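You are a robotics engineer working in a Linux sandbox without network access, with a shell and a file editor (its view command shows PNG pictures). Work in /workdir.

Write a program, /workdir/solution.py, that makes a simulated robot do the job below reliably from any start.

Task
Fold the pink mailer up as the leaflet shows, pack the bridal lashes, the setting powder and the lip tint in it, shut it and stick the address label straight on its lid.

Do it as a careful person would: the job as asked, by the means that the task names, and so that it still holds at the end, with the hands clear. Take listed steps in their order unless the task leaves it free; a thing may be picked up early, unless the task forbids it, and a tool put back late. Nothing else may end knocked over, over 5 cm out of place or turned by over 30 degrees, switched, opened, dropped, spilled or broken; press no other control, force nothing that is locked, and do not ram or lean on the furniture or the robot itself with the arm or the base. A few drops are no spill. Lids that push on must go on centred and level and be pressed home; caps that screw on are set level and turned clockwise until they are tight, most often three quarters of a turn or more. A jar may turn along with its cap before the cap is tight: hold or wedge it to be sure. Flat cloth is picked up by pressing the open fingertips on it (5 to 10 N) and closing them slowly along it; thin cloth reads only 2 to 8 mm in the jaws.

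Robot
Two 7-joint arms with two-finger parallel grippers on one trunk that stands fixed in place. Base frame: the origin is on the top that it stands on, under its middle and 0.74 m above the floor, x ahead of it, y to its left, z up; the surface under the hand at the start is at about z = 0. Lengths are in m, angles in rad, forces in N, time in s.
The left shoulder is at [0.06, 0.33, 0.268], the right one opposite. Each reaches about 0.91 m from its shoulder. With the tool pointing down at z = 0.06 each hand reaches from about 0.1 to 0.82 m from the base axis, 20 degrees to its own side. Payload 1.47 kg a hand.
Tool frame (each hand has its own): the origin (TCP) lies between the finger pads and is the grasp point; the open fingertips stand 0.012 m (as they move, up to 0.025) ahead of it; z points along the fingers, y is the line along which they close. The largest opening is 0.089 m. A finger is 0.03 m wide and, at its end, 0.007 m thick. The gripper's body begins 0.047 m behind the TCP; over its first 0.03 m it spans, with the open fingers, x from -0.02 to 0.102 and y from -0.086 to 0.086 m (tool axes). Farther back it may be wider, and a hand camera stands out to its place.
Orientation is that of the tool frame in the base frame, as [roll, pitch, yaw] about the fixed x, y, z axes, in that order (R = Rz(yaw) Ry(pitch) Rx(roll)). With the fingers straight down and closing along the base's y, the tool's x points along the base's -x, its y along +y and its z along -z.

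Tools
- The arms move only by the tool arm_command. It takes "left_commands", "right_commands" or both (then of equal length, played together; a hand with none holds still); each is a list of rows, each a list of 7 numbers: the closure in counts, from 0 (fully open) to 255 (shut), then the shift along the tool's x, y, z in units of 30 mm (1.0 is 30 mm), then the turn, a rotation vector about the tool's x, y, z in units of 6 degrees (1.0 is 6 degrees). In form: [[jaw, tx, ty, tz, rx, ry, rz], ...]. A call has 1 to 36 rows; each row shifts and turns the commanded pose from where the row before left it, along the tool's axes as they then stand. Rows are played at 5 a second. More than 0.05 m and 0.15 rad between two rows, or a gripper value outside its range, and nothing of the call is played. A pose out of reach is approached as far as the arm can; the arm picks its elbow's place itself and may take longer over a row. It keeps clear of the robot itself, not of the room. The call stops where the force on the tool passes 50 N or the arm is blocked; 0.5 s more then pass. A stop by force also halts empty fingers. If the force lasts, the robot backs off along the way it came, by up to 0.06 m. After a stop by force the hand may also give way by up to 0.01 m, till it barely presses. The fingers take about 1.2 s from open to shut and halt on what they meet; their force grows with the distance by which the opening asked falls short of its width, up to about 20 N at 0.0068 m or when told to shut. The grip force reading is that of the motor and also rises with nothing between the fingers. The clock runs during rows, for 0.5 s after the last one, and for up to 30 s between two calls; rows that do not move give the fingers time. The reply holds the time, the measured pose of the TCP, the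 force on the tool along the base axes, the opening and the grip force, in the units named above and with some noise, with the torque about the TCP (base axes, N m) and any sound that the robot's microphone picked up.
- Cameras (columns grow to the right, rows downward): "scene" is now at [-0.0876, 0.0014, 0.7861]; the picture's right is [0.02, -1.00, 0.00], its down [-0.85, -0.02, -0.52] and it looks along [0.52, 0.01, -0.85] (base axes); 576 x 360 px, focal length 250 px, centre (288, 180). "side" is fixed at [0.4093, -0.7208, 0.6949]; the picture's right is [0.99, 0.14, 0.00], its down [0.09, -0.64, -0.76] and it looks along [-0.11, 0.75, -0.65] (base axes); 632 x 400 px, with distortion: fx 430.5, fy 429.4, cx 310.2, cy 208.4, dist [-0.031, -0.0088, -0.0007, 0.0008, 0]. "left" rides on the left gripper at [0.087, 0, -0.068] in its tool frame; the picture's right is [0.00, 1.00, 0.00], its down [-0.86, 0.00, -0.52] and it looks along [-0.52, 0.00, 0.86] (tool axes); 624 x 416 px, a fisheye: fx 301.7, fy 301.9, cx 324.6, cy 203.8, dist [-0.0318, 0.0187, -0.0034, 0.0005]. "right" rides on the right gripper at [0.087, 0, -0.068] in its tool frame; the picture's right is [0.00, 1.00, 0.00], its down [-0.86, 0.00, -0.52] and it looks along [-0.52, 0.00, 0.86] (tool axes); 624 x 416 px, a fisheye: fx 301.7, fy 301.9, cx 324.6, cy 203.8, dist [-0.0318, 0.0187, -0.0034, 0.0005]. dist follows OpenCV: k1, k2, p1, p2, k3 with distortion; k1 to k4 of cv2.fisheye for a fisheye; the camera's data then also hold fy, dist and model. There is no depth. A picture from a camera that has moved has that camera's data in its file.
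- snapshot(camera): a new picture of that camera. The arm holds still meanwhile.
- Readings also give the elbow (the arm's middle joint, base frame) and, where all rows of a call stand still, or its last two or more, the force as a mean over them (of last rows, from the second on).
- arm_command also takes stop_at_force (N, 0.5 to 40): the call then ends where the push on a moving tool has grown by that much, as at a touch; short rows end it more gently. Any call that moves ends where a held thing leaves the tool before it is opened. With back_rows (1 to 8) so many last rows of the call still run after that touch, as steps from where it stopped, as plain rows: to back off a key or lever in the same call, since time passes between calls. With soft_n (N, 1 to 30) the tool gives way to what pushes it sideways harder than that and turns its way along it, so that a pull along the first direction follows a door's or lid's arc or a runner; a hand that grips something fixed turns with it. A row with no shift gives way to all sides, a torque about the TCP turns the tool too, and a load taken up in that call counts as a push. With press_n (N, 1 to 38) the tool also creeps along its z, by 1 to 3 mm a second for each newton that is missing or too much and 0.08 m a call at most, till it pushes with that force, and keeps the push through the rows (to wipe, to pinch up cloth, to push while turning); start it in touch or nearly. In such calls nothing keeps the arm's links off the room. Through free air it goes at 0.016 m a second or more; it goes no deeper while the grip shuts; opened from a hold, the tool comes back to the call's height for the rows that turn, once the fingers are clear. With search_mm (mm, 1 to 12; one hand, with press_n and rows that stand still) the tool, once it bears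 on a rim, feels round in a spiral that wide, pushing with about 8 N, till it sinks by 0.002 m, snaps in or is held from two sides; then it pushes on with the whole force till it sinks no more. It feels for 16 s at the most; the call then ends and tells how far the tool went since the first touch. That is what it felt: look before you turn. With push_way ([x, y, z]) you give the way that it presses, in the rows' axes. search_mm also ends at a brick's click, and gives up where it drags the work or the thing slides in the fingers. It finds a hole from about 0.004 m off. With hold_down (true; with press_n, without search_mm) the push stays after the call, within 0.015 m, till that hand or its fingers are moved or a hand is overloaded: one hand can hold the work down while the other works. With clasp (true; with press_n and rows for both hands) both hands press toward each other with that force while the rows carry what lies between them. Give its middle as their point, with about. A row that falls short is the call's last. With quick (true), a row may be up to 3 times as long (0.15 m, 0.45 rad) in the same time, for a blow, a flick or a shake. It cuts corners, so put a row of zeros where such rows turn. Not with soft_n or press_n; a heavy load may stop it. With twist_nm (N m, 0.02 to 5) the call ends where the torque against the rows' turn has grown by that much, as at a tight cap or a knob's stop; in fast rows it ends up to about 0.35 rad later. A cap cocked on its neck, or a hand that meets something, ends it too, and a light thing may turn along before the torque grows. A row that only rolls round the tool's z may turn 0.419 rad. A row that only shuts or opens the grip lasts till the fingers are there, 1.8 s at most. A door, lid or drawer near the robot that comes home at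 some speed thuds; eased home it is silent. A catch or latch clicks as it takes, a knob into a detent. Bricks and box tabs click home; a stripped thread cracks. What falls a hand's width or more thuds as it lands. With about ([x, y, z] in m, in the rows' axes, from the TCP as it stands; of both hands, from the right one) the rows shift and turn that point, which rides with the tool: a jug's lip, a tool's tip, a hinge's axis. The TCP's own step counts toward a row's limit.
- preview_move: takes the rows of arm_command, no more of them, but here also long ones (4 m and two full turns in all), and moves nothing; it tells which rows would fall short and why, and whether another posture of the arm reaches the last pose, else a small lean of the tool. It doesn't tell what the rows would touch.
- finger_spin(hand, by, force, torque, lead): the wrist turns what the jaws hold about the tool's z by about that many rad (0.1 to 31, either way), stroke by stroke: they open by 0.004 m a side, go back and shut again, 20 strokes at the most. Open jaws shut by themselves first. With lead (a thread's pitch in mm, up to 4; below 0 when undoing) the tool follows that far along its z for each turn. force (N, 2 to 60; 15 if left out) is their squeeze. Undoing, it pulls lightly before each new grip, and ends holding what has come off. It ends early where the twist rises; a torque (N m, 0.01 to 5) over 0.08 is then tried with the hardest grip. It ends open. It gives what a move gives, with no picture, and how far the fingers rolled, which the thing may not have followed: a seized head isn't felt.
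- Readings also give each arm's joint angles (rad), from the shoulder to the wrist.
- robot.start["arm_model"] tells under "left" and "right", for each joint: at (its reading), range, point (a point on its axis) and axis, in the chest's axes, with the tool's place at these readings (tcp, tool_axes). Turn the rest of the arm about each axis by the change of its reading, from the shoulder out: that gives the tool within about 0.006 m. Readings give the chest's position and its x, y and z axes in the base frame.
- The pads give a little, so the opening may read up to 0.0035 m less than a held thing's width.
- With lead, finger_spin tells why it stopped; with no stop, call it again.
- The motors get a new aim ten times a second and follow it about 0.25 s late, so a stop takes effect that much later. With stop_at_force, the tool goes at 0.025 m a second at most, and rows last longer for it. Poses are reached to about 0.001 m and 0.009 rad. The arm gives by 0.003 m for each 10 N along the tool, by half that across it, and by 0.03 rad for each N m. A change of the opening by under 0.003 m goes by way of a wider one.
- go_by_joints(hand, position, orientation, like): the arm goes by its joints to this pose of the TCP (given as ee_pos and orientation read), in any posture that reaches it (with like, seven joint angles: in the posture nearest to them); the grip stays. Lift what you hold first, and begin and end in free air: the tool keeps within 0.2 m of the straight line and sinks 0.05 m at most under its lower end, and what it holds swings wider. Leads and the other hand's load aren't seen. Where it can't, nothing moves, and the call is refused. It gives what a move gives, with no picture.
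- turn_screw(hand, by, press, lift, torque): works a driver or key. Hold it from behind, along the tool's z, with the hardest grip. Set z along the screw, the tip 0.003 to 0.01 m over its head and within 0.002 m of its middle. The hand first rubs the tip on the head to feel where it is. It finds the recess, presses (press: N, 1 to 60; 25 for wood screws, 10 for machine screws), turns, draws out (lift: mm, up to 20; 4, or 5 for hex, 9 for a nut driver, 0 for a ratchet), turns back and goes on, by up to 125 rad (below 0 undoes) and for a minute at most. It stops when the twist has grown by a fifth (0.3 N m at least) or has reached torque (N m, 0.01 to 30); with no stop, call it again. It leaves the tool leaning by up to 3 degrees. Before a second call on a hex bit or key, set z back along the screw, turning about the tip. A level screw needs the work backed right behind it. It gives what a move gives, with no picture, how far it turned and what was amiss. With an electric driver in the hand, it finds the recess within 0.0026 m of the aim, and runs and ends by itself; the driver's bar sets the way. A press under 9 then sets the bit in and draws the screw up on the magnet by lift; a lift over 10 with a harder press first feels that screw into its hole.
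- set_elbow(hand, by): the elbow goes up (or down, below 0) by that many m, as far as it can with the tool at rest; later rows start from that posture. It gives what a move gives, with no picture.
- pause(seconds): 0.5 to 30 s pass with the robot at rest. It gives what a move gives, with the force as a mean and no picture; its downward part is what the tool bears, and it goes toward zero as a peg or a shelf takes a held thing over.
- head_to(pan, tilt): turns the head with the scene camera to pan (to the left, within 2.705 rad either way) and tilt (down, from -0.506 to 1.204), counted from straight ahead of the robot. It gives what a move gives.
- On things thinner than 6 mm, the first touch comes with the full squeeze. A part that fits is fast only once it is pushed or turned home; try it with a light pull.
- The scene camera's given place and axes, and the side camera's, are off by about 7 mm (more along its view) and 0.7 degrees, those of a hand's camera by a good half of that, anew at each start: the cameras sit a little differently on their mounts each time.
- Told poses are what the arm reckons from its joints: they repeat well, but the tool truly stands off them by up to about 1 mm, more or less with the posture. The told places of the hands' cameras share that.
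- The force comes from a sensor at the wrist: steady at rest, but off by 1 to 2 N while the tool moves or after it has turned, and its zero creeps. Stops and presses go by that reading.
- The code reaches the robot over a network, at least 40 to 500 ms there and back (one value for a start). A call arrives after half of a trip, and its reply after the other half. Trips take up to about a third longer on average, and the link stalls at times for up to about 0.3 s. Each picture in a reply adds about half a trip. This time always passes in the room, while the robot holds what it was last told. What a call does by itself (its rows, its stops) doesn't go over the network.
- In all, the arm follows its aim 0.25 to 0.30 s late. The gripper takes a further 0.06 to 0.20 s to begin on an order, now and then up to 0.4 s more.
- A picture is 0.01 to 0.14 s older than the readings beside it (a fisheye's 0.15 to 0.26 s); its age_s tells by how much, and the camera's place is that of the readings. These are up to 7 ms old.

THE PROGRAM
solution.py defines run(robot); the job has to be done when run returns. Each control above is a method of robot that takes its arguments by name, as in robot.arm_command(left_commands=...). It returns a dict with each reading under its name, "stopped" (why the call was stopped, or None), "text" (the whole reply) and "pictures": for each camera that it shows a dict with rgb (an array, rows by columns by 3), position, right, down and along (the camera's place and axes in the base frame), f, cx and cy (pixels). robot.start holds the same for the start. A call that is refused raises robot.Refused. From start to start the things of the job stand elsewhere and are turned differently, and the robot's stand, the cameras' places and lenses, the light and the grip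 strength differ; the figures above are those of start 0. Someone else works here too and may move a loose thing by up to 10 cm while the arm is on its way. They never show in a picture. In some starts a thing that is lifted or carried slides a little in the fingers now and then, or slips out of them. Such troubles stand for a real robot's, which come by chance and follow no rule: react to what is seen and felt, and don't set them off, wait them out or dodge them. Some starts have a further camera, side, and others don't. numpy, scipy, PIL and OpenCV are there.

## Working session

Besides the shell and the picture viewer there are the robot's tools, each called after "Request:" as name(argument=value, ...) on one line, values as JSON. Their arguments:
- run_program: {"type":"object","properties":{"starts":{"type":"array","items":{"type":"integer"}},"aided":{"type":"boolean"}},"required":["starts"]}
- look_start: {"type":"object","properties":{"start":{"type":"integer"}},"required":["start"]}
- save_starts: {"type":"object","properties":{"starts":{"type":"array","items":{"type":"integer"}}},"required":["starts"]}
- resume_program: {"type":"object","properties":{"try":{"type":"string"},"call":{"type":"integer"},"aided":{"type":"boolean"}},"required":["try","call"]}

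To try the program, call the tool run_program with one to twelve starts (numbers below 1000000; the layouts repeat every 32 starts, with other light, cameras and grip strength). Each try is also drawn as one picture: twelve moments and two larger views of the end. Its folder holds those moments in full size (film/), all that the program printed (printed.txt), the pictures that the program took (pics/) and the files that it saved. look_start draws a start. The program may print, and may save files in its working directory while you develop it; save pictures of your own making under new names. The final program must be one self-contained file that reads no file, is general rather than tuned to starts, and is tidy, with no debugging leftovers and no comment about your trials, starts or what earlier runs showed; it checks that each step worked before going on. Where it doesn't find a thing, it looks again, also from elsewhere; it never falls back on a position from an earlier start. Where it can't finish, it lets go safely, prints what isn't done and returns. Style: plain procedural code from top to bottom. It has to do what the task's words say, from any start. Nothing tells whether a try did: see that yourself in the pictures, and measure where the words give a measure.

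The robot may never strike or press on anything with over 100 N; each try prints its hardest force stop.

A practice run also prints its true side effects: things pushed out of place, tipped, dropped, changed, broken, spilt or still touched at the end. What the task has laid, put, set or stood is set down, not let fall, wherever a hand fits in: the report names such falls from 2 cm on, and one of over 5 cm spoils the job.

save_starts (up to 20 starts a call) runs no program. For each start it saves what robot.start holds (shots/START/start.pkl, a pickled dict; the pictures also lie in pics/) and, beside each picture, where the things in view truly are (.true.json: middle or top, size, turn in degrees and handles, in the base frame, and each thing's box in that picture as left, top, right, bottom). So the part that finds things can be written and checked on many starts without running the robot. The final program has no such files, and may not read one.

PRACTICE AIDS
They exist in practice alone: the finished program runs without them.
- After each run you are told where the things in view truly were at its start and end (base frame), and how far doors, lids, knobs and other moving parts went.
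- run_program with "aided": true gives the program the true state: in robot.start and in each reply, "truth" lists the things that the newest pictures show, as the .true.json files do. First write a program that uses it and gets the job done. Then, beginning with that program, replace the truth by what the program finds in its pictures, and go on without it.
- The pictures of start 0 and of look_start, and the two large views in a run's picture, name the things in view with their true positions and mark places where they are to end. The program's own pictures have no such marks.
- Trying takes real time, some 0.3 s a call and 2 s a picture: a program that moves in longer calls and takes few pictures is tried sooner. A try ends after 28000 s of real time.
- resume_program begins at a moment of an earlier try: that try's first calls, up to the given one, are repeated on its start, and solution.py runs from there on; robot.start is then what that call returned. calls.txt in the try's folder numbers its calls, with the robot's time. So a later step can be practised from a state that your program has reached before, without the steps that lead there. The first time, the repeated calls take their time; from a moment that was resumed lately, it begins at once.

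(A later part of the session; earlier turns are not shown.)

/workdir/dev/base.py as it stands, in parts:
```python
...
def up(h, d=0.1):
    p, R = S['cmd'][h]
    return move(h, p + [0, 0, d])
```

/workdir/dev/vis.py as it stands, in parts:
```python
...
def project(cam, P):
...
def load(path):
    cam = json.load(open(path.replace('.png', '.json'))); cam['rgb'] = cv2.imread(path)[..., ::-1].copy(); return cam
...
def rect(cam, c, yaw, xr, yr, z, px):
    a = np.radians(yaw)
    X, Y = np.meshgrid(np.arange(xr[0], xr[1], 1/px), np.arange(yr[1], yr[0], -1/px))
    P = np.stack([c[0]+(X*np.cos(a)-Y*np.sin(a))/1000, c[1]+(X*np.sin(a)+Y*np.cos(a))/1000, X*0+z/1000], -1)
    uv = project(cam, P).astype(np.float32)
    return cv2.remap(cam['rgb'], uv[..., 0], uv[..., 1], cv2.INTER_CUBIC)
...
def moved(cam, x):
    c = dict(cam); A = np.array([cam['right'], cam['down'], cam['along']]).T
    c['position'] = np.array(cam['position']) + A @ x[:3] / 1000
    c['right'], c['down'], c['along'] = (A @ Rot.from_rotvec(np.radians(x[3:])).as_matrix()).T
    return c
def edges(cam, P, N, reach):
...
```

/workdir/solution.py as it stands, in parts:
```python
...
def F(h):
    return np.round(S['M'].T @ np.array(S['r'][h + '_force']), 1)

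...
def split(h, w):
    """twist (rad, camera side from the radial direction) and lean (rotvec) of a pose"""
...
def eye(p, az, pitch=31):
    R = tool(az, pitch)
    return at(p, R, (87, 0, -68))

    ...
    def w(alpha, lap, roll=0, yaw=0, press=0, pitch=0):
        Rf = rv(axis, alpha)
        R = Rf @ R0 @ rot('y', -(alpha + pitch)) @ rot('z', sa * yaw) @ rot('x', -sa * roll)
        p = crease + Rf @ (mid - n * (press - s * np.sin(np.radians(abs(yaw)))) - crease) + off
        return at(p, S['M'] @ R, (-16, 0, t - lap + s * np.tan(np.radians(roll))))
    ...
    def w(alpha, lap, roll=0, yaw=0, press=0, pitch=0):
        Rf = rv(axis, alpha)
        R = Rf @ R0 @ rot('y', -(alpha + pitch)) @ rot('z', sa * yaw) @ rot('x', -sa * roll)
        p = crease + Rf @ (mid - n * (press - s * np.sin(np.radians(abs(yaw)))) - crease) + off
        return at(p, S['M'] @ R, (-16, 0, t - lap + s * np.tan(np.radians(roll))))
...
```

Request:
resume_program(try="runs/022_start0", call=12, aided=true)

```text
start 0: the program ran to its end; ended at 35 s after 12 calls; force stops 0; side effects: gift is still touched; picture: runs/024_start0/film.png
truly, at the start (base frame, m): pink mailer middle [0.304, 0.05, 0.002], turned 94.0 degrees; bridal lashes middle [0.377, -0.289, 0.013], turned 89.0 degrees; pink mailer inside top [0.3, 0.05, 0.003], turned 94.0 degrees; setting powder middle [0.221, -0.285, 0.013], turned 89.0 degrees; lip tint middle [0.299, -0.287, 0.014], turned 89.0 degrees; address label middle [0.313, 0.386, 0.076], turned 79.0 degrees; pink mailer right front ear middle [0.381, 0.168, 0.002], turned to -0.0 degrees (shut 90.0, open 0.0); pink mailer front wall middle [0.39, 0.056, 0.002], turned to 0.0 degrees (shut 90.0, open 0.0); pink mailer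 right outer wall middle [0.296, 0.178, 0.002], turned to -0.0 degrees (shut 90.0, open 0.0); order tray middle [0.297, -0.287, 0.006], turned 89.0 degrees; pink mailer right wall top middle [0.294, 0.215, 0.002], turned to -0.0 degrees (shut 90.0, open 0.0); pink mailer left inner wall middle [0.317, -0.152, 0.002], turned to -0.0 degrees (shut 90.0, open 0.0); pink mailer right inner wall middle [0.291, 0.252, 0.002], turned to -0.0 degrees (shut 90.0, open 0.0); pink mailer left front ear middle [0.396, -0.057, 0.002], turned to -0.0 degrees (shut 90.0, open 0.0); pink mailer left wall top middle [0.315, -0.116, 0.002], turned to -0.0 degrees (shut 90.0, open 0.0); pink mailer right back ear middle [0.213, 0.157, 0.002], turned to 0.0 degrees (shut 90.0, open 0.0)
truly, at the end (base frame, m): pink mailer middle [0.323, 0.07, 0.002], turned 95.0 degrees; bridal lashes middle [0.377, -0.289, 0.013], turned 89.0 degrees; pink mailer inside top [0.319, 0.069, 0.003], turned 95.0 degrees; setting powder middle [0.221, -0.285, 0.013], turned 89.0 degrees; lip tint middle [0.299, -0.287, 0.014], turned 89.0 degrees; address label middle [0.313, 0.386, 0.076], turned 79.0 degrees; pink mailer front wall middle [0.408, 0.077, 0.002], turned to 0.2 degrees (shut 90.0, open 0.0); pink mailer left lid wing middle [0.163, -0.052, 0.002], turned to 0.9 degrees (shut 90.0, open 0.0); pink mailer left front ear middle [0.417, -0.035, 0.002], turned to 0.0 degrees (shut 90.0, open 0.0); pink mailer left outer wall middle [0.334, -0.058, 0.002], turned to 0.0 degrees (shut 90.0, open 0.0); pink mailer right front ear middle [0.397, 0.189, 0.002], turned to 0.0 degrees (shut 90.0, open 0.0); pink mailer back wall middle [0.237, 0.062, 0.002], turned to -0.0 degrees (shut 90.0, open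 0.0); pink mailer lid middle [0.153, 0.054, 0.002], turned to 0.5 degrees (shut 90.0, open 0.0); pink mailer left back ear middle [0.249, -0.05, 0.002], turned to 0.0 degrees (shut 90.0, open 0.0); pink mailer tuck flap middle [0.073, 0.047, 0.002], turned to -0.4 degrees (shut 90.0, open 0.0); pink mailer right outer wall middle [0.311, 0.197, 0.002], turned to 0.0 degrees (shut 90.0, open 0.0)
truly, parts that move: pink mailer right front ear turns from 90 (shut) to 0 (open) degrees: -0 at the start, -0 to -0 on the way, 0 at the end; pink mailer front wall turns from 90 (shut) to 0 (open) degrees: 0 at the start, 0 to 0.2 on the way, 0.2 at the end; pink mailer right outer wall turns from 90 (shut) to 0 (open) degrees: -0 at the start, -0 to -0 on the way, 0 at the end; pink mailer right wall top turns from 90 (shut) to 0 (open) degrees: -0 at the start, -0 to -0 on the way, -0 at the end; pink mailer left inner wall turns from 90 (shut) to 0 (open) degrees: -0 at the start, -0 to -0 on the way, -0 at the end; pink mailer right inner wall turns from 90 (shut) to 0 (open) degrees: -0 at the start, -0 to -0 on the way, -0 at the end; pink mailer left front ear turns from 90 (shut) to 0 (open) degrees: -0 at the start, -0 to -0 on the way, 0 at the end; pink mailer left wall top turns from 90 (shut) to 0 (open) degrees: -0 at the start, -0 to -0 on the way, -0 at the end
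[-90.3 209.5   0.4] [-133.   196.7    0.4] [0.4 3.1 0.3] [0.04, 0.04, 0.1] 
[-91.  209.2   4.3] [-133.7  196.7    0.5] [-0.2  4.7 -0.4] [-0.02, 0.07, 0.13] bw=1 llw=-
[-91.5 208.6   9. ] [-133.7  196.3    1. ] [-0.   5.4 -0.1] [-0.02, 0.09, 0.17] bw=2 llw=-2 l=
[-91.3 208.7   9. ] [-132.8  194.4    0.9] [-1.3  5.3  1.5] [0.02, 0.07, 0.08] bw=2 llw=-1 l=
[-92.2 210.    8.6] [-133.   193.8    0.8] [-1.1  3.5  1.2] [-0.02, 0.06, -0.07] bw=2 llw=1 l=
[-92.  210.2   8.2] [-133.   193.4    3. ] [-2.2  3.5 -0.1] [-0.06, 0.06, -0.11] bw=2 llw=3 l=
[-90.5 210.2   9.6] [-131.9  193.6    8. ] [-2.2  3.5  0.1] [-0.04, 0.07, -0.12] bw=2 llw=6 l=
[-89.7 208.   19.7] [-131.7  193.1   17.1] [-1.9  5.2 -0.5] [0.0, 0.13, 0.13] bw=5 llw=4 l=3 tf=-
[-88.3 203.1  32.4] [-130.4  188.9   28.6] [-0.3 -0.1 -0.4] [0.07, 0.02, -0.01] llw=
[-88.1 200.3  41.7] [-130.3  186.6   37.4] [-0.3 -0.3 -0.2] [0.06, 0.05, -0.01] llw=
```

```bash
cd /workdir
cat > tmp/r.py <<'EOF'
import sys; sys.path.insert(0,'dev')
from vis import *
ims=[]
for s in map(int,sys.argv[1:]):
    cam=load(f'shots/{s}/pics/000_scene.png'); px=0.4
    im=rect(cam,(0,0),-90,(-600,600),(-120,600),0,px)[...,::-1].copy()
    for x in range(0,600,100):
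        for y in range(-500,600,100): cv2.circle(im,(int((y+600)*px),int((600-x)*px)),1,(0,255,255),-1)
    cv2.putText(im,str(s),(5,20),0,0.7,(0,255,255),2); ims.append(im)
cv2.imwrite('tmp/a.png',np.vstack([np.hstack(ims[i:i+3]) for i in range(0,len(ims),3)]))
EOF
python3 tmp/r.py 24 20 14 2 4 31 6 23 9 16 7 11
```

```text
(no output)
```

View /workdir/tmp/a.png

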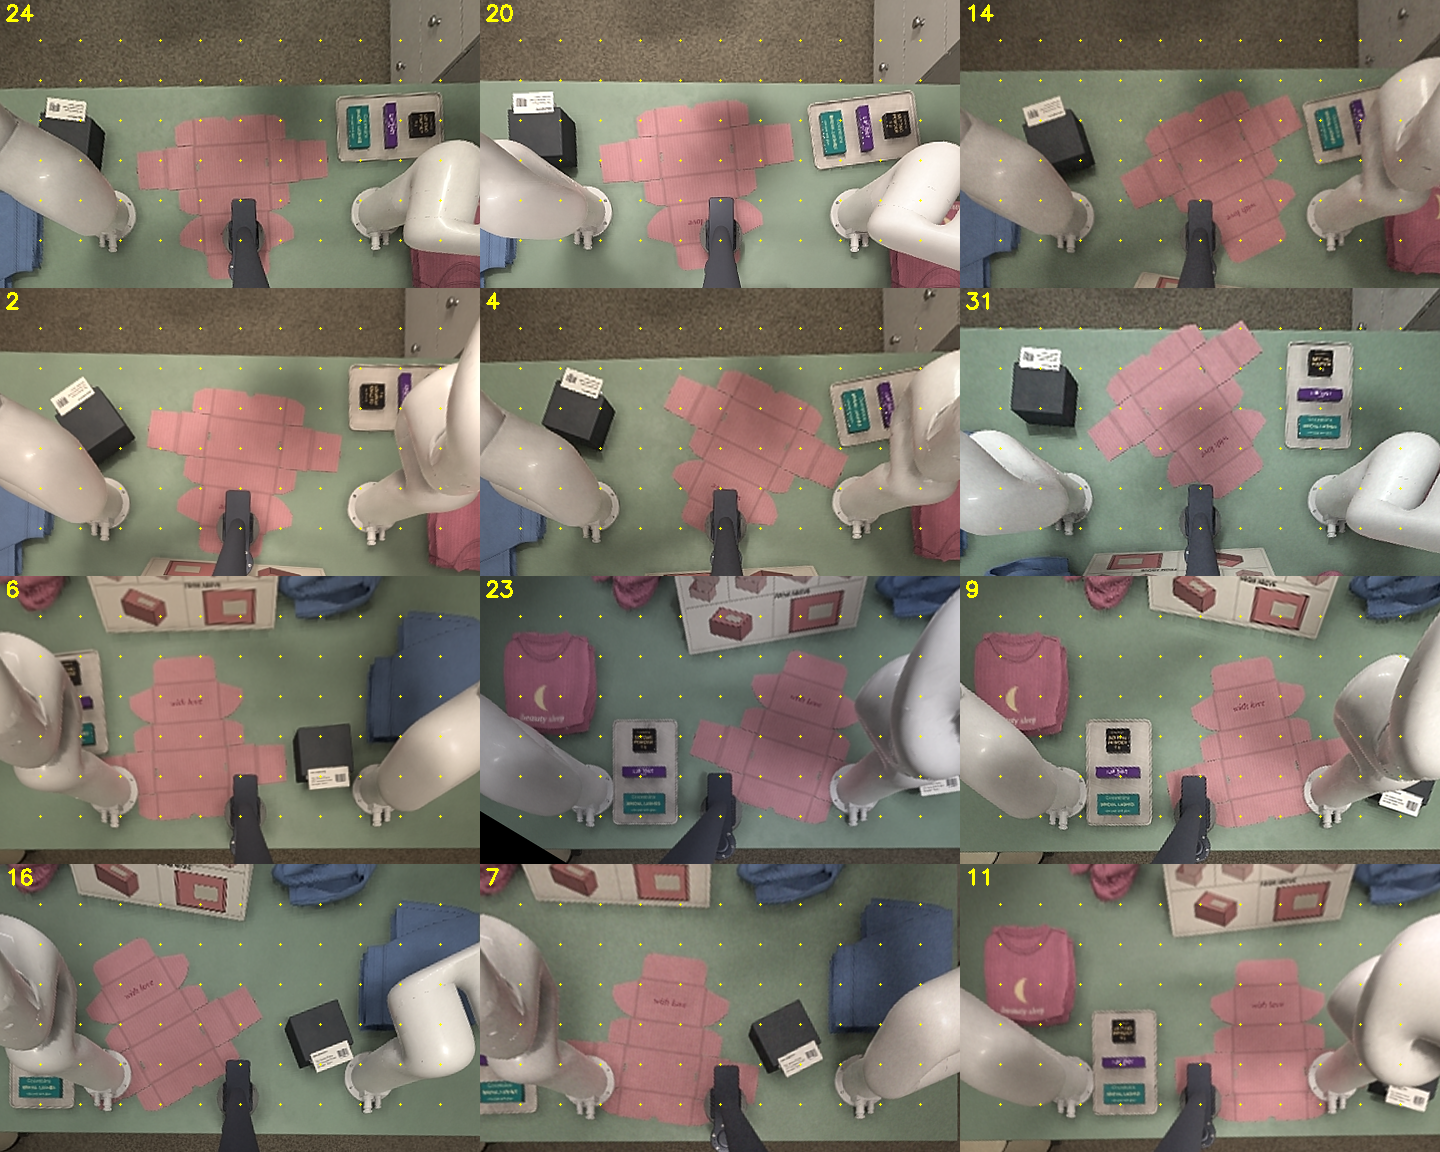

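```bash
cd /workdir
cat > dev/core.py <<'EOF'
import cv2
import numpy as np
from scipy.spatial.transform import Rotation

HANDS = ('left', 'right')
SHOULDER = {'left': np.array([60.0, 330.0, 268.0]), 'right': np.array([60.0, -330.0, 268.0])}
FINGERS_DOWN = np.diag([1.0, -1.0, -1.0])
UP = np.array([0.0, 0.0, 1.0])
OPEN = 88.8
TIP = (0, 0, 25)

S = {'aim': {}, 'gap': {}}


class Failed(Exception):
    pass


# ---------------------------------------------------------------- geometry

def turn(axis, degrees):
    if isinstance(axis, str):
        axis = np.eye(3)['xyz'.index(axis)]
    return Rotation.from_rotvec(np.radians(degrees) * np.array(axis, float)).as_matrix()


def heading(degrees):
    return np.array([np.cos(np.radians(degrees)), np.sin(np.radians(degrees)), 0.0])


def wrap(degrees, period=360):
    return (degrees + period / 2) % period - period / 2


def set_mailer(x, y, yaw):
    S['origin'], S['yaw'], S['axes'] = np.array([x, y, 0.0]), yaw, turn('z', yaw)


def to_base(points):
    return np.asarray(points, float) @ S['axes'].T + S['origin']


def to_mailer(points):
    return (np.asarray(points, float) - S['origin']) @ S['axes']


def hand_on(side):
    """The hand on the mailer's right (+1) or left (-1)."""
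    return 'left' if side * S['axes'][1, 0] > 0 else 'right'


def tool(azimuth, pitch=0, roll=0):
    """Tool axes with the camera toward the azimuth; pitch swings the fingers that way, roll to its left."""
    return turn('z', azimuth) @ FINGERS_DOWN @ turn('y', pitch) @ turn('x', roll)


def at(point, axes, spot=TIP):
    """The pose that puts a spot of the tool on a point of the mailer's frame."""
    axes = S['axes'] @ axes
    return to_base(point) - axes @ np.array(spot, float), axes


def ahead(gap):
    """How far the fingertips stand ahead of the TCP at an opening."""
    return np.sqrt(55 ** 2 - (gap / 2 - 9) ** 2) - 29.3


# ---------------------------------------------------------------- motion

def note(reply):
    S['reply'] = reply
    return reply


def pose(hand):
    reply = S['reply']
    return 1000 * np.array(reply[hand + '_ee_pos']), Rotation.from_euler('xyz', reply[hand + '_orientation']).as_matrix()


def force(hand):
    return np.array(S['reply'].get(hand + '_mean force', S['reply'][hand + '_force']))


def opening(hand):
    return 1000 * S['reply'][hand + '_opening']


def wait(seconds):
    note(S['robot'].pause(seconds=seconds))


def line(start, end, step=45.0, swing=0.14):
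    shift = end[0] - start[0]
    spin = Rotation.from_matrix(start[1].T @ end[1]).as_rotvec()
    count = max(1, int(np.ceil(max(np.linalg.norm(shift) / step, np.linalg.norm(spin) / swing) - 1e-6)))
    return [(start[0] + shift * k / count, start[1] @ Rotation.from_rotvec(spin * k / count).as_matrix(), *end[2:])
            for k in range(1, count + 1)]


def play(ways, step=45.0, **options):
    """Moves the hands through their waypoints (position, axes[, opening]). Tells whether they got through."""
    paths = {}
    for hand, way in ways.items():
        paths[hand] = [q for a, b in zip([S['aim'][hand]] + way, way) for q in line(a, b, step)]
    length = max(len(path) for path in paths.values())
    for first in range(0, length, 36):
        commands = {}
        for hand, path in paths.items():
            rows = []
            for k in range(first, min(length, first + 36)):
                position, axes, *gap = path[min(k, len(path) - 1)]
                before, frame = S['aim'][hand]
                S['gap'][hand] = gap[0] if gap else S['gap'][hand]
                rows.append([float(np.clip(255 * (1 - S['gap'][hand] / OPEN), 0, 255))]
                            + (frame.T @ (position - before) / 30).tolist()
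                            + (Rotation.from_matrix(frame.T @ axes).as_rotvec(degrees=True) / 6).tolist())
                S['aim'][hand] = (position, axes)
            commands[hand + '_commands'] = rows
        reply = note(S['robot'].arm_command(**commands, **options))
        if reply['stopped'] or 'out of reach' in reply['text']:
            for hand in paths:
                S['aim'][hand] = pose(hand)
            return False
        if 'press_n' in options:
            for hand in paths:
                position, axes = pose(hand)
                S['aim'][hand] = (position - force(hand) / [2, 2, 3], axes)
    return True


def shifted(where, by):
    return where[0] + np.array(by, float), where[1]


def nudge(hand, by, **options):
    return play({hand: [shifted(S['aim'][hand], by)]}, **options)


def settle(*hands):
    """Takes the measured pose of hands in free air as their aim."""
    for hand in hands:
        S['aim'][hand] = pose(hand)


def twist_and_lean(hand, where):
    """Splits an attitude into a turn about the vertical, within the wrist's range, and a lean."""
    along = where[1][:, 2]
    axis = np.cross(-UP, along)
    lean = axis / (np.linalg.norm(axis) + 1e-12) * np.arccos(np.clip(-along[2], -1, 1))
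    side = Rotation.from_rotvec(-lean).apply(where[1][:, 0])
    out = where[0] - 247 * along - SHOULDER[hand]
    radial = np.degrees(np.arctan2(out[1], out[0]))
    return radial + wrap(np.degrees(np.arctan2(side[1], side[0])) - radial), lean


def route(hand, goal, height):
    """Waypoints up to a height, across and down to the goal."""
    start = S['aim'][hand]
    (twist0, lean0), (twist1, lean1) = twist_and_lean(hand, start), twist_and_lean(hand, goal)
    begin, end = (np.r_[p[0][:2], max(height, p[0][2])] for p in (start, goal))
    way = line(start, (begin, start[1])) if begin[2] > start[0][2] + 0.1 else []
    swing = np.hypot(np.radians(twist1 - twist0), np.linalg.norm(lean1 - lean0))
    count = max(1, int(np.ceil(max(np.linalg.norm(end - begin) / 45, swing / 0.13))))
    for share in np.linspace(0, 1, count + 1)[1:]:
        lean = Rotation.from_rotvec(lean0 + (lean1 - lean0) * share).as_matrix()
        way.append((begin + (end - begin) * share, lean @ tool(twist0 + (twist1 - twist0) * share), *goal[2:]))
    return way + [goal]


def travel(goals, height=130):
    done = play({hand: route(hand, goal, height) for hand, goal in goals.items()})
    settle(*goals)
    if not done:
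        raise Failed('an arm could not get to its place')


def hold(hand, against=(0, 0, 0), push=33):
    """Presses the card down under the fingertips and keeps it so, leaning against the push to come."""
    options = dict(press_n=push, hold_down=True, push_way=(S['aim'][hand][1].T @ -UP).tolist())
    play({hand: [S['aim'][hand]] * 2}, **options)
    drag = (force(hand) - S['axes'] @ np.array(against, float)) * [1, 1, 0]
    play({hand: [shifted(S['aim'][hand], drag / 2.5)] * 2}, **options)


def let_up(hand, by=20):
    play({hand: [shifted(pose(hand), UP * by)]})
    settle(hand)

EOF
cat > dev/fold.py <<'EOF'

# ---------------------------------------------------------------- folding

def get_under(hand, middle, azimuth, gap, first, crease, push=7, upto=35):
    """Lifts a flat flap by its edge."""
    half, reach, rise = gap / 2 + 2.3, ahead(gap), 8
    out = heading(azimuth)
    middle, crease = np.r_[middle, 0.0], np.r_[crease, 1.5]
    away = crease * [1, 1, 0] / np.linalg.norm(crease[:2])
    level = np.zeros(3)

    def behind(angle, lap, inset=0, pitch=0, roll=0, yaw=0):
        flap = turn(np.cross(away, UP), angle)
        axes = flap @ tool(azimuth, -angle - pitch) @ turn('z', first * yaw) @ turn('x', -first * roll)
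        edge = middle - out * (inset - half * np.sin(np.radians(abs(yaw))))
        spot = (-16, 0, reach - lap + half * np.tan(np.radians(roll)))
        return at(crease + flap @ (edge - crease) + level, axes, spot)

    beside = behind(0, 0, -5, yaw=3)
    travel({hand: (*shifted(beside, 5 * UP), gap)})
    nudge(hand, -10 * UP, step=2, stop_at_force=5)
    level[2] = pose(hand)[0][2] - beside[0][2] + 0.4
    play({hand: [behind(0, 0, -1, yaw=3)]})
    roll = np.degrees(np.arcsin(rise / 2 / half))
    lifted = np.degrees(rise / ((middle - crease) @ away))
    way = [behind(0, 0, yaw=3)] * 4 + [behind(0, 0, roll=roll * k, yaw=3) for k in (0.5, 1)]
    way += [behind(0, 0, roll=roll, yaw=yaw) for yaw in (0, -3, -3)]
    way += [behind(lifted * (1 + k), rise, roll=roll * (1 - k), yaw=-3) for k in (0.5, 1)]
    way += [behind(angle, rise) for angle in np.linspace(2 * lifted, upto, 7)[1:]]
    play({hand: way}, press_n=push, push_way=[-1, 0, 0])
    return behind


def raise_front(side=1):
    holder, worker = hand_on(side), hand_on(-side)
    travel({holder: (*at((55 * side, 20, 6), tool(-90)), 0)})
    hold(holder, (0, 3, 0))
    behind = get_under(worker, (-45 * side, -120.3), -90, 44, side, (0, -51.5))
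    way = [behind(a, 8 + (a - 35) / 6, pitch=(a - 35) / 2.5) for a in (45, 60, 75, 90)]
    way += [behind(a, 0, 17, 22) for a in (105, 122)]
    play({worker: way + [way[-1]] * 8 + way[-2::-1]})
    let_up(holder)
    settle(worker)


def raise_back(side=1):
    holder, worker = hand_on(side), hand_on(-side)
    travel({holder: (*at((10 * side, -18, 6), tool(-90, -20), (16, 0, 25)), 0)})
    hold(holder, (0, -3, 0))
    behind = get_under(worker, (-111.5 * side, 202.3), 90 + 19.3 * side, 40, side, (0, 51.5), 6, 30)
    way = [behind(a, 8 + (a - 30) / 7, 1.5) for a in (40, 50, 60, 70, 80, 90)]
    way += [behind(a, 0, 20) for a in (100, 110, 120)]
    play({worker: way + [way[-1]] * 8})
    check('back max')
    play({worker: way[-2::-1]})
    nudge(worker, S['axes'] @ [-110 * side, 0, 40])
    let_up(holder)
    settle(worker)


def carry(hand, x, y, yaw):
    """Slides the mailer, which the hand grips, to a new place."""
    position, axes = S['aim'][hand]
    spot, attitude = to_mailer(position), S['axes'].T @ axes
    start = np.r_[S['origin'][:2], S['yaw']]
    way = []
    for share in np.linspace(0, 1, 9)[1:]:
        set_mailer(*(start + share * (np.array([x, y, yaw]) - start)))
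        way.append(at(spot, attitude, (0, 0, 0)))
    return play({hand: way})


def move_by_front(x, y, yaw, side=1, lean=28):
    hand = hand_on(side)
    axes = tool(90 - 90 * side, 0, lean * side)
    grip = at(np.array([35 * side, -51.5, 1.5]) - 38 * axes[:, 2], axes)
    above = shifted(grip, -45 * grip[1][:, 2])
    travel({hand: (*above, 50)})
    play({hand: [grip, (*grip, 0)]})
    carry(hand, x, y, yaw)
    grip = S['aim'][hand]
    play({hand: [(*grip, 50), shifted(grip, -45 * grip[1][:, 2])]})
    settle(hand)


def crease_walls():
    ways = {}
    for wall, side, lean in ((-1, 1, 48), (1, -1, 42)):
        way = []
        for angle, radius in ((40, 62), (55, 58), (70, 54), (85, 50), (100, 48), (115, 46), (127, 44), (138, 42)):
            a = np.radians(angle)
            point = (0, wall * (51.5 + radius * np.cos(a) + 1.5 * np.sin(a)), 1.5 + radius * np.sin(a) - 1.5 * np.cos(a))
            way.append(at(point, tool(90 - 90 * side, 0, lean), (0, -4 * np.cos(a - np.radians(90 - lean)), 25)))
        ways[hand_on(side)] = way
    return ways


def park(side, height=200):
    travel({hand_on(side): at((260 * side, -20, height), tool(90 - 90 * side))}, height)

EOF
cat > dev/dbg.py <<'EOF'

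np.set_printoptions(suppress=True, precision=1, linewidth=170)
T = {}
def note(reply):
    if 'left_ee_pos' in reply:
        S['reply'] = reply
        odd = [l for l in reply['text'].split('\n') if ('out of reach' in l or 'limit' in l or 'blocked' in l or 'sound' in l or 'click' in l or 'left the' in l) ]
        if odd: print('   !', ' | '.join(odd)[:260])
    if reply.get('truth'):
        S['seen'] = [t['name'].replace('pink mailer ', '') for t in reply['truth']]
        for t in reply['truth']: T[t['name'].replace('pink mailer ', '')] = t
    return reply
def snap(*cams):
    for c in cams: r = note(S['robot'].snapshot(camera=c))
    return r['pictures'][c]
def tip(h, spot=TIP):
    p, R = pose(h)
    return to_mailer(p + R @ np.array(spot, float))
def fm(v): return ','.join(f'{x:.1f}'.rstrip('0').rstrip('.') for x in v)
def check(tag='', hands=HANDS):
    m = T.get('pink mailer')
    s = ' '.join(f"{''.join(w[0] for w in n.split())}={T[n]['now']:.0f}" for n in sorted(S.get('seen', [])) if abs(T[n].get('now', 0)) > 1.5)
    if m: s += f" d={fm(to_mailer(1000 * np.array(m['centre']))[:2])},{wrap(m['yaw'] - S['yaw']):.1f}" + (f" tilt={m['tilt']}" if m['tilt'] else '')
    print(f"{tag} t{S['reply']['time_s']:.0f}", *[f"{h[0].upper()}({fm(np.round(tip(h)))})F({fm(force(h) @ S['axes'])})" for h in hands], s)
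def true_frame():
    m = T['pink mailer']; c = np.array(m['centre']); yaw = m['yaw']
    if 'left outer wall' in S['seen'] and 'right outer wall' in S['seen']:
        a, b = np.array(T['left outer wall']['pivot']), np.array(T['right outer wall']['pivot'])
        yaw += wrap(np.degrees(np.arctan2(*(b - a)[1::-1])) - yaw) * 0.6; c = (a + b + c) / 3
    set_mailer(1000 * c[0], 1000 * c[1], wrap(yaw))
def begin(robot):
    S['robot'] = robot
    note(robot.start)
    if 'reply' not in S: wait(0.5)
    for h in HANDS:
        settle(h); S['gap'][h] = opening(h) if S['reply'][h + '_grasp_force'] < 5 else 0
EOF
cat > dev/mk.sh <<'EOF'
cd /workdir; cat dev/core.py dev/fold.py dev/dbg.py dev/${1:-e1}.py > solution.py; python3 -m py_compile solution.py
EOF
chmod +x dev/mk.sh
```

```text
(no output)
```

```bash
cd /workdir && python3 - <<'EOF'
s=open('dev/fold.py').read()
s=s.replace("""        ways[hand_on(side)] = way
    return ways
""","""        ways[hand_on(side)] = way
    front, back = hand_on(1), hand_on(-1)
    aside = shifted(ways[back][0], S['axes'] @ [-215, 0, 10])
    travel({front: (*ways[front][0], 0), back: (*aside, 0)}, 100)
    play({back: ways[back][:1]})
    check('ready')
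    play(ways)
    check('squeezed'); snap('side', 'scene')
    wait(6)
    play({hand: way[::-1] for hand, way in ways.items()})
    play({back: [aside]})
""")
s+='''
def fold_ears(side):
    worker = hand_on(side)
    probe = (-16, 0, 25)

    def behind(wall, angle, reach=34, clear=0):
        b = np.radians(angle)
        lean = np.interp(angle, (0, 90, 175), (0, 5, 24))
        off = 1.5 + 5 * abs(np.cos(b)) + clear
        point = (side * (90 + reach * np.cos(b) + off * np.sin(b)),
                 wall * (51.5 - reach * np.sin(b) + off * np.cos(b) + 21 * np.tan(np.radians(lean))), 22)
        roll = np.interp(angle, (30, 150), (0, 25 if wall > 0 else -10))
        return at(point, tool(90 - 90 * side, np.interp(angle, (60, 150), (-25, -12)), roll * side), probe)

    for wall in (1, -1):
        start = behind(wall, 0, 58, 16)
        if wall > 0:
            travel({worker: (*shifted(start, S['axes'] @ [20 * side, -60, 0]), 0)}, 100)
        way = [start, behind(wall, 0, 34, 16)] + [behind(wall, a) for a in (0, 30, 60, 90, 120, 145, 165, 178)]
        play({worker: way + way[-1:] * 5})
        check('ear'); snap(worker)
        play({worker: [behind(wall, a) for a in (150, 120, 90, 60)] + [behind(wall, 30, 70)]})
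        check('rel')


def roll_side(side):
    worker = hand_on(side)
    outward = 90 - 90 * side
    behind = get_under(worker, (236.4 * side, 0), outward, 50, 1, (93.3 * side, 0), 5, 30)
    way = [behind(a, 8 + (a - 30) / 7, 1.5, (a - 30) / 3) for a in (45, 60, 75, 88)]
    play({worker: way})
    check('up'); snap(worker)
    way = [at((side * (90 + 45 * np.cos(a)), 0, 72 + 45 * np.sin(a)), tool(outward, -25), (-16, 0, ahead(50)))
           for a in np.radians((90, 115, 140, 160))]
    play({worker: way})
    check('over'); snap(worker, 'side')
    play({worker: way[::-1] + [shifted(way[0], S['axes'] @ [90 * side, 0, -20])]})
    settle(worker)
    check('rel')
'''
open('dev/fold.py','w').write(s)
EOF
cat > dev/e1.py <<'EOF'

def run(robot):
    begin(robot); true_frame()
    raise_front(); check('front')
    park(-1)
    move_by_front(350, 75, 90); snap('scene'); check('moved'); true_frame()
    raise_back(); check('back'); snap('side', 'scene'); true_frame()
    crease_walls(); snap('side', 'scene'); check('creased')
EOF
dev/mk.sh
```

```text
(no output)
```

Request:
run_program(starts=[0], aided=true)

```text
start 0: the program crashed; ended at 83 s after 30 calls; force stops 0; side effects: none; picture: runs/025_start0/film.png
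truly, at the start (base frame, m): pink mailer middle [0.304, 0.05, 0.002], turned 94.0 degrees; bridal lashes middle [0.377, -0.289, 0.013], turned 89.0 degrees; pink mailer inside top [0.3, 0.05, 0.003], turned 94.0 degrees; setting powder middle [0.221, -0.285, 0.013], turned 89.0 degrees; lip tint middle [0.299, -0.287, 0.014], turned 89.0 degrees; address label middle [0.313, 0.386, 0.076], turned 79.0 degrees; pink mailer right front ear middle [0.381, 0.168, 0.002], turned to -0.0 degrees (shut 90.0, open 0.0); pink mailer front wall middle [0.39, 0.056, 0.002], turned to 0.0 degrees (shut 90.0, open 0.0); pink mailer right outer wall middle [0.296, 0.178, 0.002], turned to -0.0 degrees (shut 90.0, open 0.0); order tray middle [0.297, -0.287, 0.006], turned 89.0 degrees; pink mailer right wall top middle [0.294, 0.215, 0.002], turned to -0.0 degrees (shut 90.0, open 0.0); pink mailer left inner wall middle [0.317, -0.152, 0.002], turned to -0.0 degrees (shut 90.0, open 0.0); pink mailer right inner wall middle [0.291, 0.252, 0.002], turned to -0.0 degrees (shut 90.0, open 0.0); pink mailer left front ear middle [0.396, -0.057, 0.002], turned to -0.0 degrees (shut 90.0, open 0.0); pink mailer left wall top middle [0.315, -0.116, 0.002], turned to -0.0 degrees (shut 90.0, open 0.0); pink mailer right back ear middle [0.213, 0.157, 0.002], turned to 0.0 degrees (shut 90.0, open 0.0)
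truly, at the end (base frame, m): pink mailer middle [0.353, 0.074, 0.002], turned 90.0 degrees; bridal lashes middle [0.377, -0.289, 0.013], turned 89.0 degrees; pink mailer inside top [0.349, 0.074, 0.003], turned 90.0 degrees; setting powder middle [0.221, -0.285, 0.013], turned 89.0 degrees; lip tint middle [0.299, -0.287, 0.014], turned 89.0 degrees; address label middle [0.313, 0.386, 0.076], turned 79.0 degrees; pink mailer front wall middle [0.42, 0.073, 0.032], turned to 62.3 degrees (shut 90.0, open 0.0); pink mailer right front ear middle [0.42, 0.186, 0.031], turned to 0.0 degrees (shut 90.0, open 0.0); pink mailer left front ear middle [0.419, -0.039, 0.031], turned to -0.0 degrees (shut 90.0, open 0.0); pink mailer left back ear middle [0.268, -0.039, 0.002], turned to 0.2 degrees (shut 90.0, open 0.0); pink mailer left lid wing middle [0.183, -0.034, 0.002], turned to 0.8 degrees (shut 90.0, open 0.0); pink mailer left inner wall middle [0.352, -0.129, 0.002], turned to -0.0 degrees (shut 90.0, open 0.0); pink mailer left wall top middle [0.352, -0.092, 0.002], turned to -0.0 degrees (shut 90.0, open 0.0); pink mailer right outer wall middle [0.353, 0.202, 0.002], turned to 0.1 degrees (shut 90.0, open 0.0); pink mailer left outer wall middle [0.352, -0.055, 0.002], turned to 0.1 degrees (shut 90.0, open 0.0); order tray middle [0.297, -0.287, 0.006], turned 89.0 degrees
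truly, parts that move: pink mailer right front ear turns from 90 (shut) to 0 (open) degrees: -0 at the start, -0 to -0 on the way, 0 at the end; pink mailer front wall turns from 90 (shut) to 0 (open) degrees: 0 at the start, 0 to 63.1 on the way, 62.3 at the end; pink mailer right outer wall turns from 90 (shut) to 0 (open) degrees: -0 at the start, -0 to 0.1 on the way, 0.1 at the end; pink mailer right wall top turns from 90 (shut) to 0 (open) degrees: -0 at the start, -0 to -0 on the way, -0 at the end; pink mailer left inner wall turns from 90 (shut) to 0 (open) degrees: -0 at the start, -0 to -0 on the way, -0 at the end; pink mailer right inner wall turns from 90 (shut) to 0 (open) degrees: -0 at the start, -0 to -0 on the way, -0 at the end; pink mailer left front ear turns from 90 (shut) to 0 (open) degrees: -0 at the start, -0 to -0 on the way, -0 at the end; pink mailer left wall top turns from 90 (shut) to 0 (open) degrees: -0 at the start, -0 to -0 on the way, -0 at the end
front t27 L(62,26,19)F(2.8,1.5,-3.1) R(-44,-116,38)F(0.2,-0,-0.3) fw=63 d=-1.1,-0.9,-1.0
moved t42 L(36,-91,75)F(1.7,0.6,-1.1) R(-282,8,201)F(0.8,0.3,-0.2) fw=62 d=-1,-1,0.0
back max t70 L(9,-4,7)F(4.8,6.9,32) R(-102,3,117)F(-0.9,-0.9,0.1) fw=62 d=-1,-2,0.0
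back t75 L(15,4,23)F(2.3,1,-2.4) R(-223,182,127)F(-0.3,-0.2,-0.3) fw=62 d=-0,-2,0.0
   ! right hand out of reach, approached as far as the arm can: row 36 (row 36: joint 4, 7 at its end (1 is at the shoulder); short by 0.002 m and 0.175 rad)
Traceback (most recent call last):
  File "solution.py", line 380, in run
    crease_walls(); snap('side', 'scene'); check('creased')
    ~~~~~~~~~~~~^^
  File "solution.py", line 285, in crease_walls
    travel({front: (*ways[front][0], 0), back: (*aside, 0)}, 100)
    ~~~~~~^^^^^^^^^^^^^^^^^^^^^^^^^^^^^^^^^^^^^^^^^^^^^^^^^^^^^^^
  File "solution.py", line 174, in travel
    raise Failed('an arm could not get to its place')
<run_path>.Failed: an arm could not get to its place
```

```bash
cd /workdir && cat runs/025_start0/calls.txt | tr '\n' ';'; ls runs/025_start0 runs/025_start0/film; python3 - <<'EOF'
import sys; sys.path.insert(0,'dev')
from vis import *
cam=load('runs/022_start0/pics/'+sorted(f.split('/')[-1] for f in glob.glob('runs/022_start0/pics/*side.png'))[-1]); px=3
X,Z=np.meshgrid(np.arange(-120,140,1/px),np.arange(220,-40,-1/px))
uv=project(cam,np.stack([X/1000,X*0-0.02,Z/1000],-1)).astype(np.float32)
im=cv2.remap(cam['rgb'],uv[...,0],uv[...,1],cv2.INTER_CUBIC)[...,::-1]; im=(255*(im/255.)**0.6).astype(np.uint8).copy()
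for x in range(-100,140,20):
    for z in range(-20,220,20):
        q=(int((x+120)*px),int((220-z)*px)); cv2.circle(im,q,1,(0,0,255),-1)
        if x==-100: cv2.putText(im,str(z),q,0,0.4,(255,0,0),1)
        if z==200: cv2.putText(im,str(x),q,0,0.4,(255,0,0),1)
cv2.imwrite('tmp/a.png',im)
EOF
```

```text
1 6.3 s arm_command;2 7.4 s arm_command;3 8.6 s arm_command;4 15.1 s arm_command;5 16.8 s arm_command;6 17.7 s arm_command;7 21.9 s arm_command;8 26.4 s arm_command;9 27.3 s arm_command;10 31.7 s arm_command;11 35.6 s arm_command;12 38.2 s arm_command;13 40.5 s arm_command;14 42.5 s arm_command;15 42.7 s snapshot;16 46.9 s arm_command;17 48.0 s arm_command;18 49.2 s arm_command;19 57.1 s arm_command;20 58.9 s arm_command;21 60.6 s arm_command;22 61.6 s arm_command;23 65.8 s arm_command;24 70.0 s arm_command;25 72.3 s arm_command;26 73.8 s arm_command;27 74.7 s arm_command;28 74.9 s snapshot;29 75.2 s snapshot;30 83.3 s arm_command;runs/025_start0:
calls.txt
film
film.png
pics
printed.txt
solution.py

runs/025_start0/film:
00_0s.png
01_6s.png
02_22s.png
03_27s.png
04_36s.png
05_42s.png
06_48s.png
07_57s.png
08_66s.png
09_72s.png
10_83s.png
11_83s.png
```

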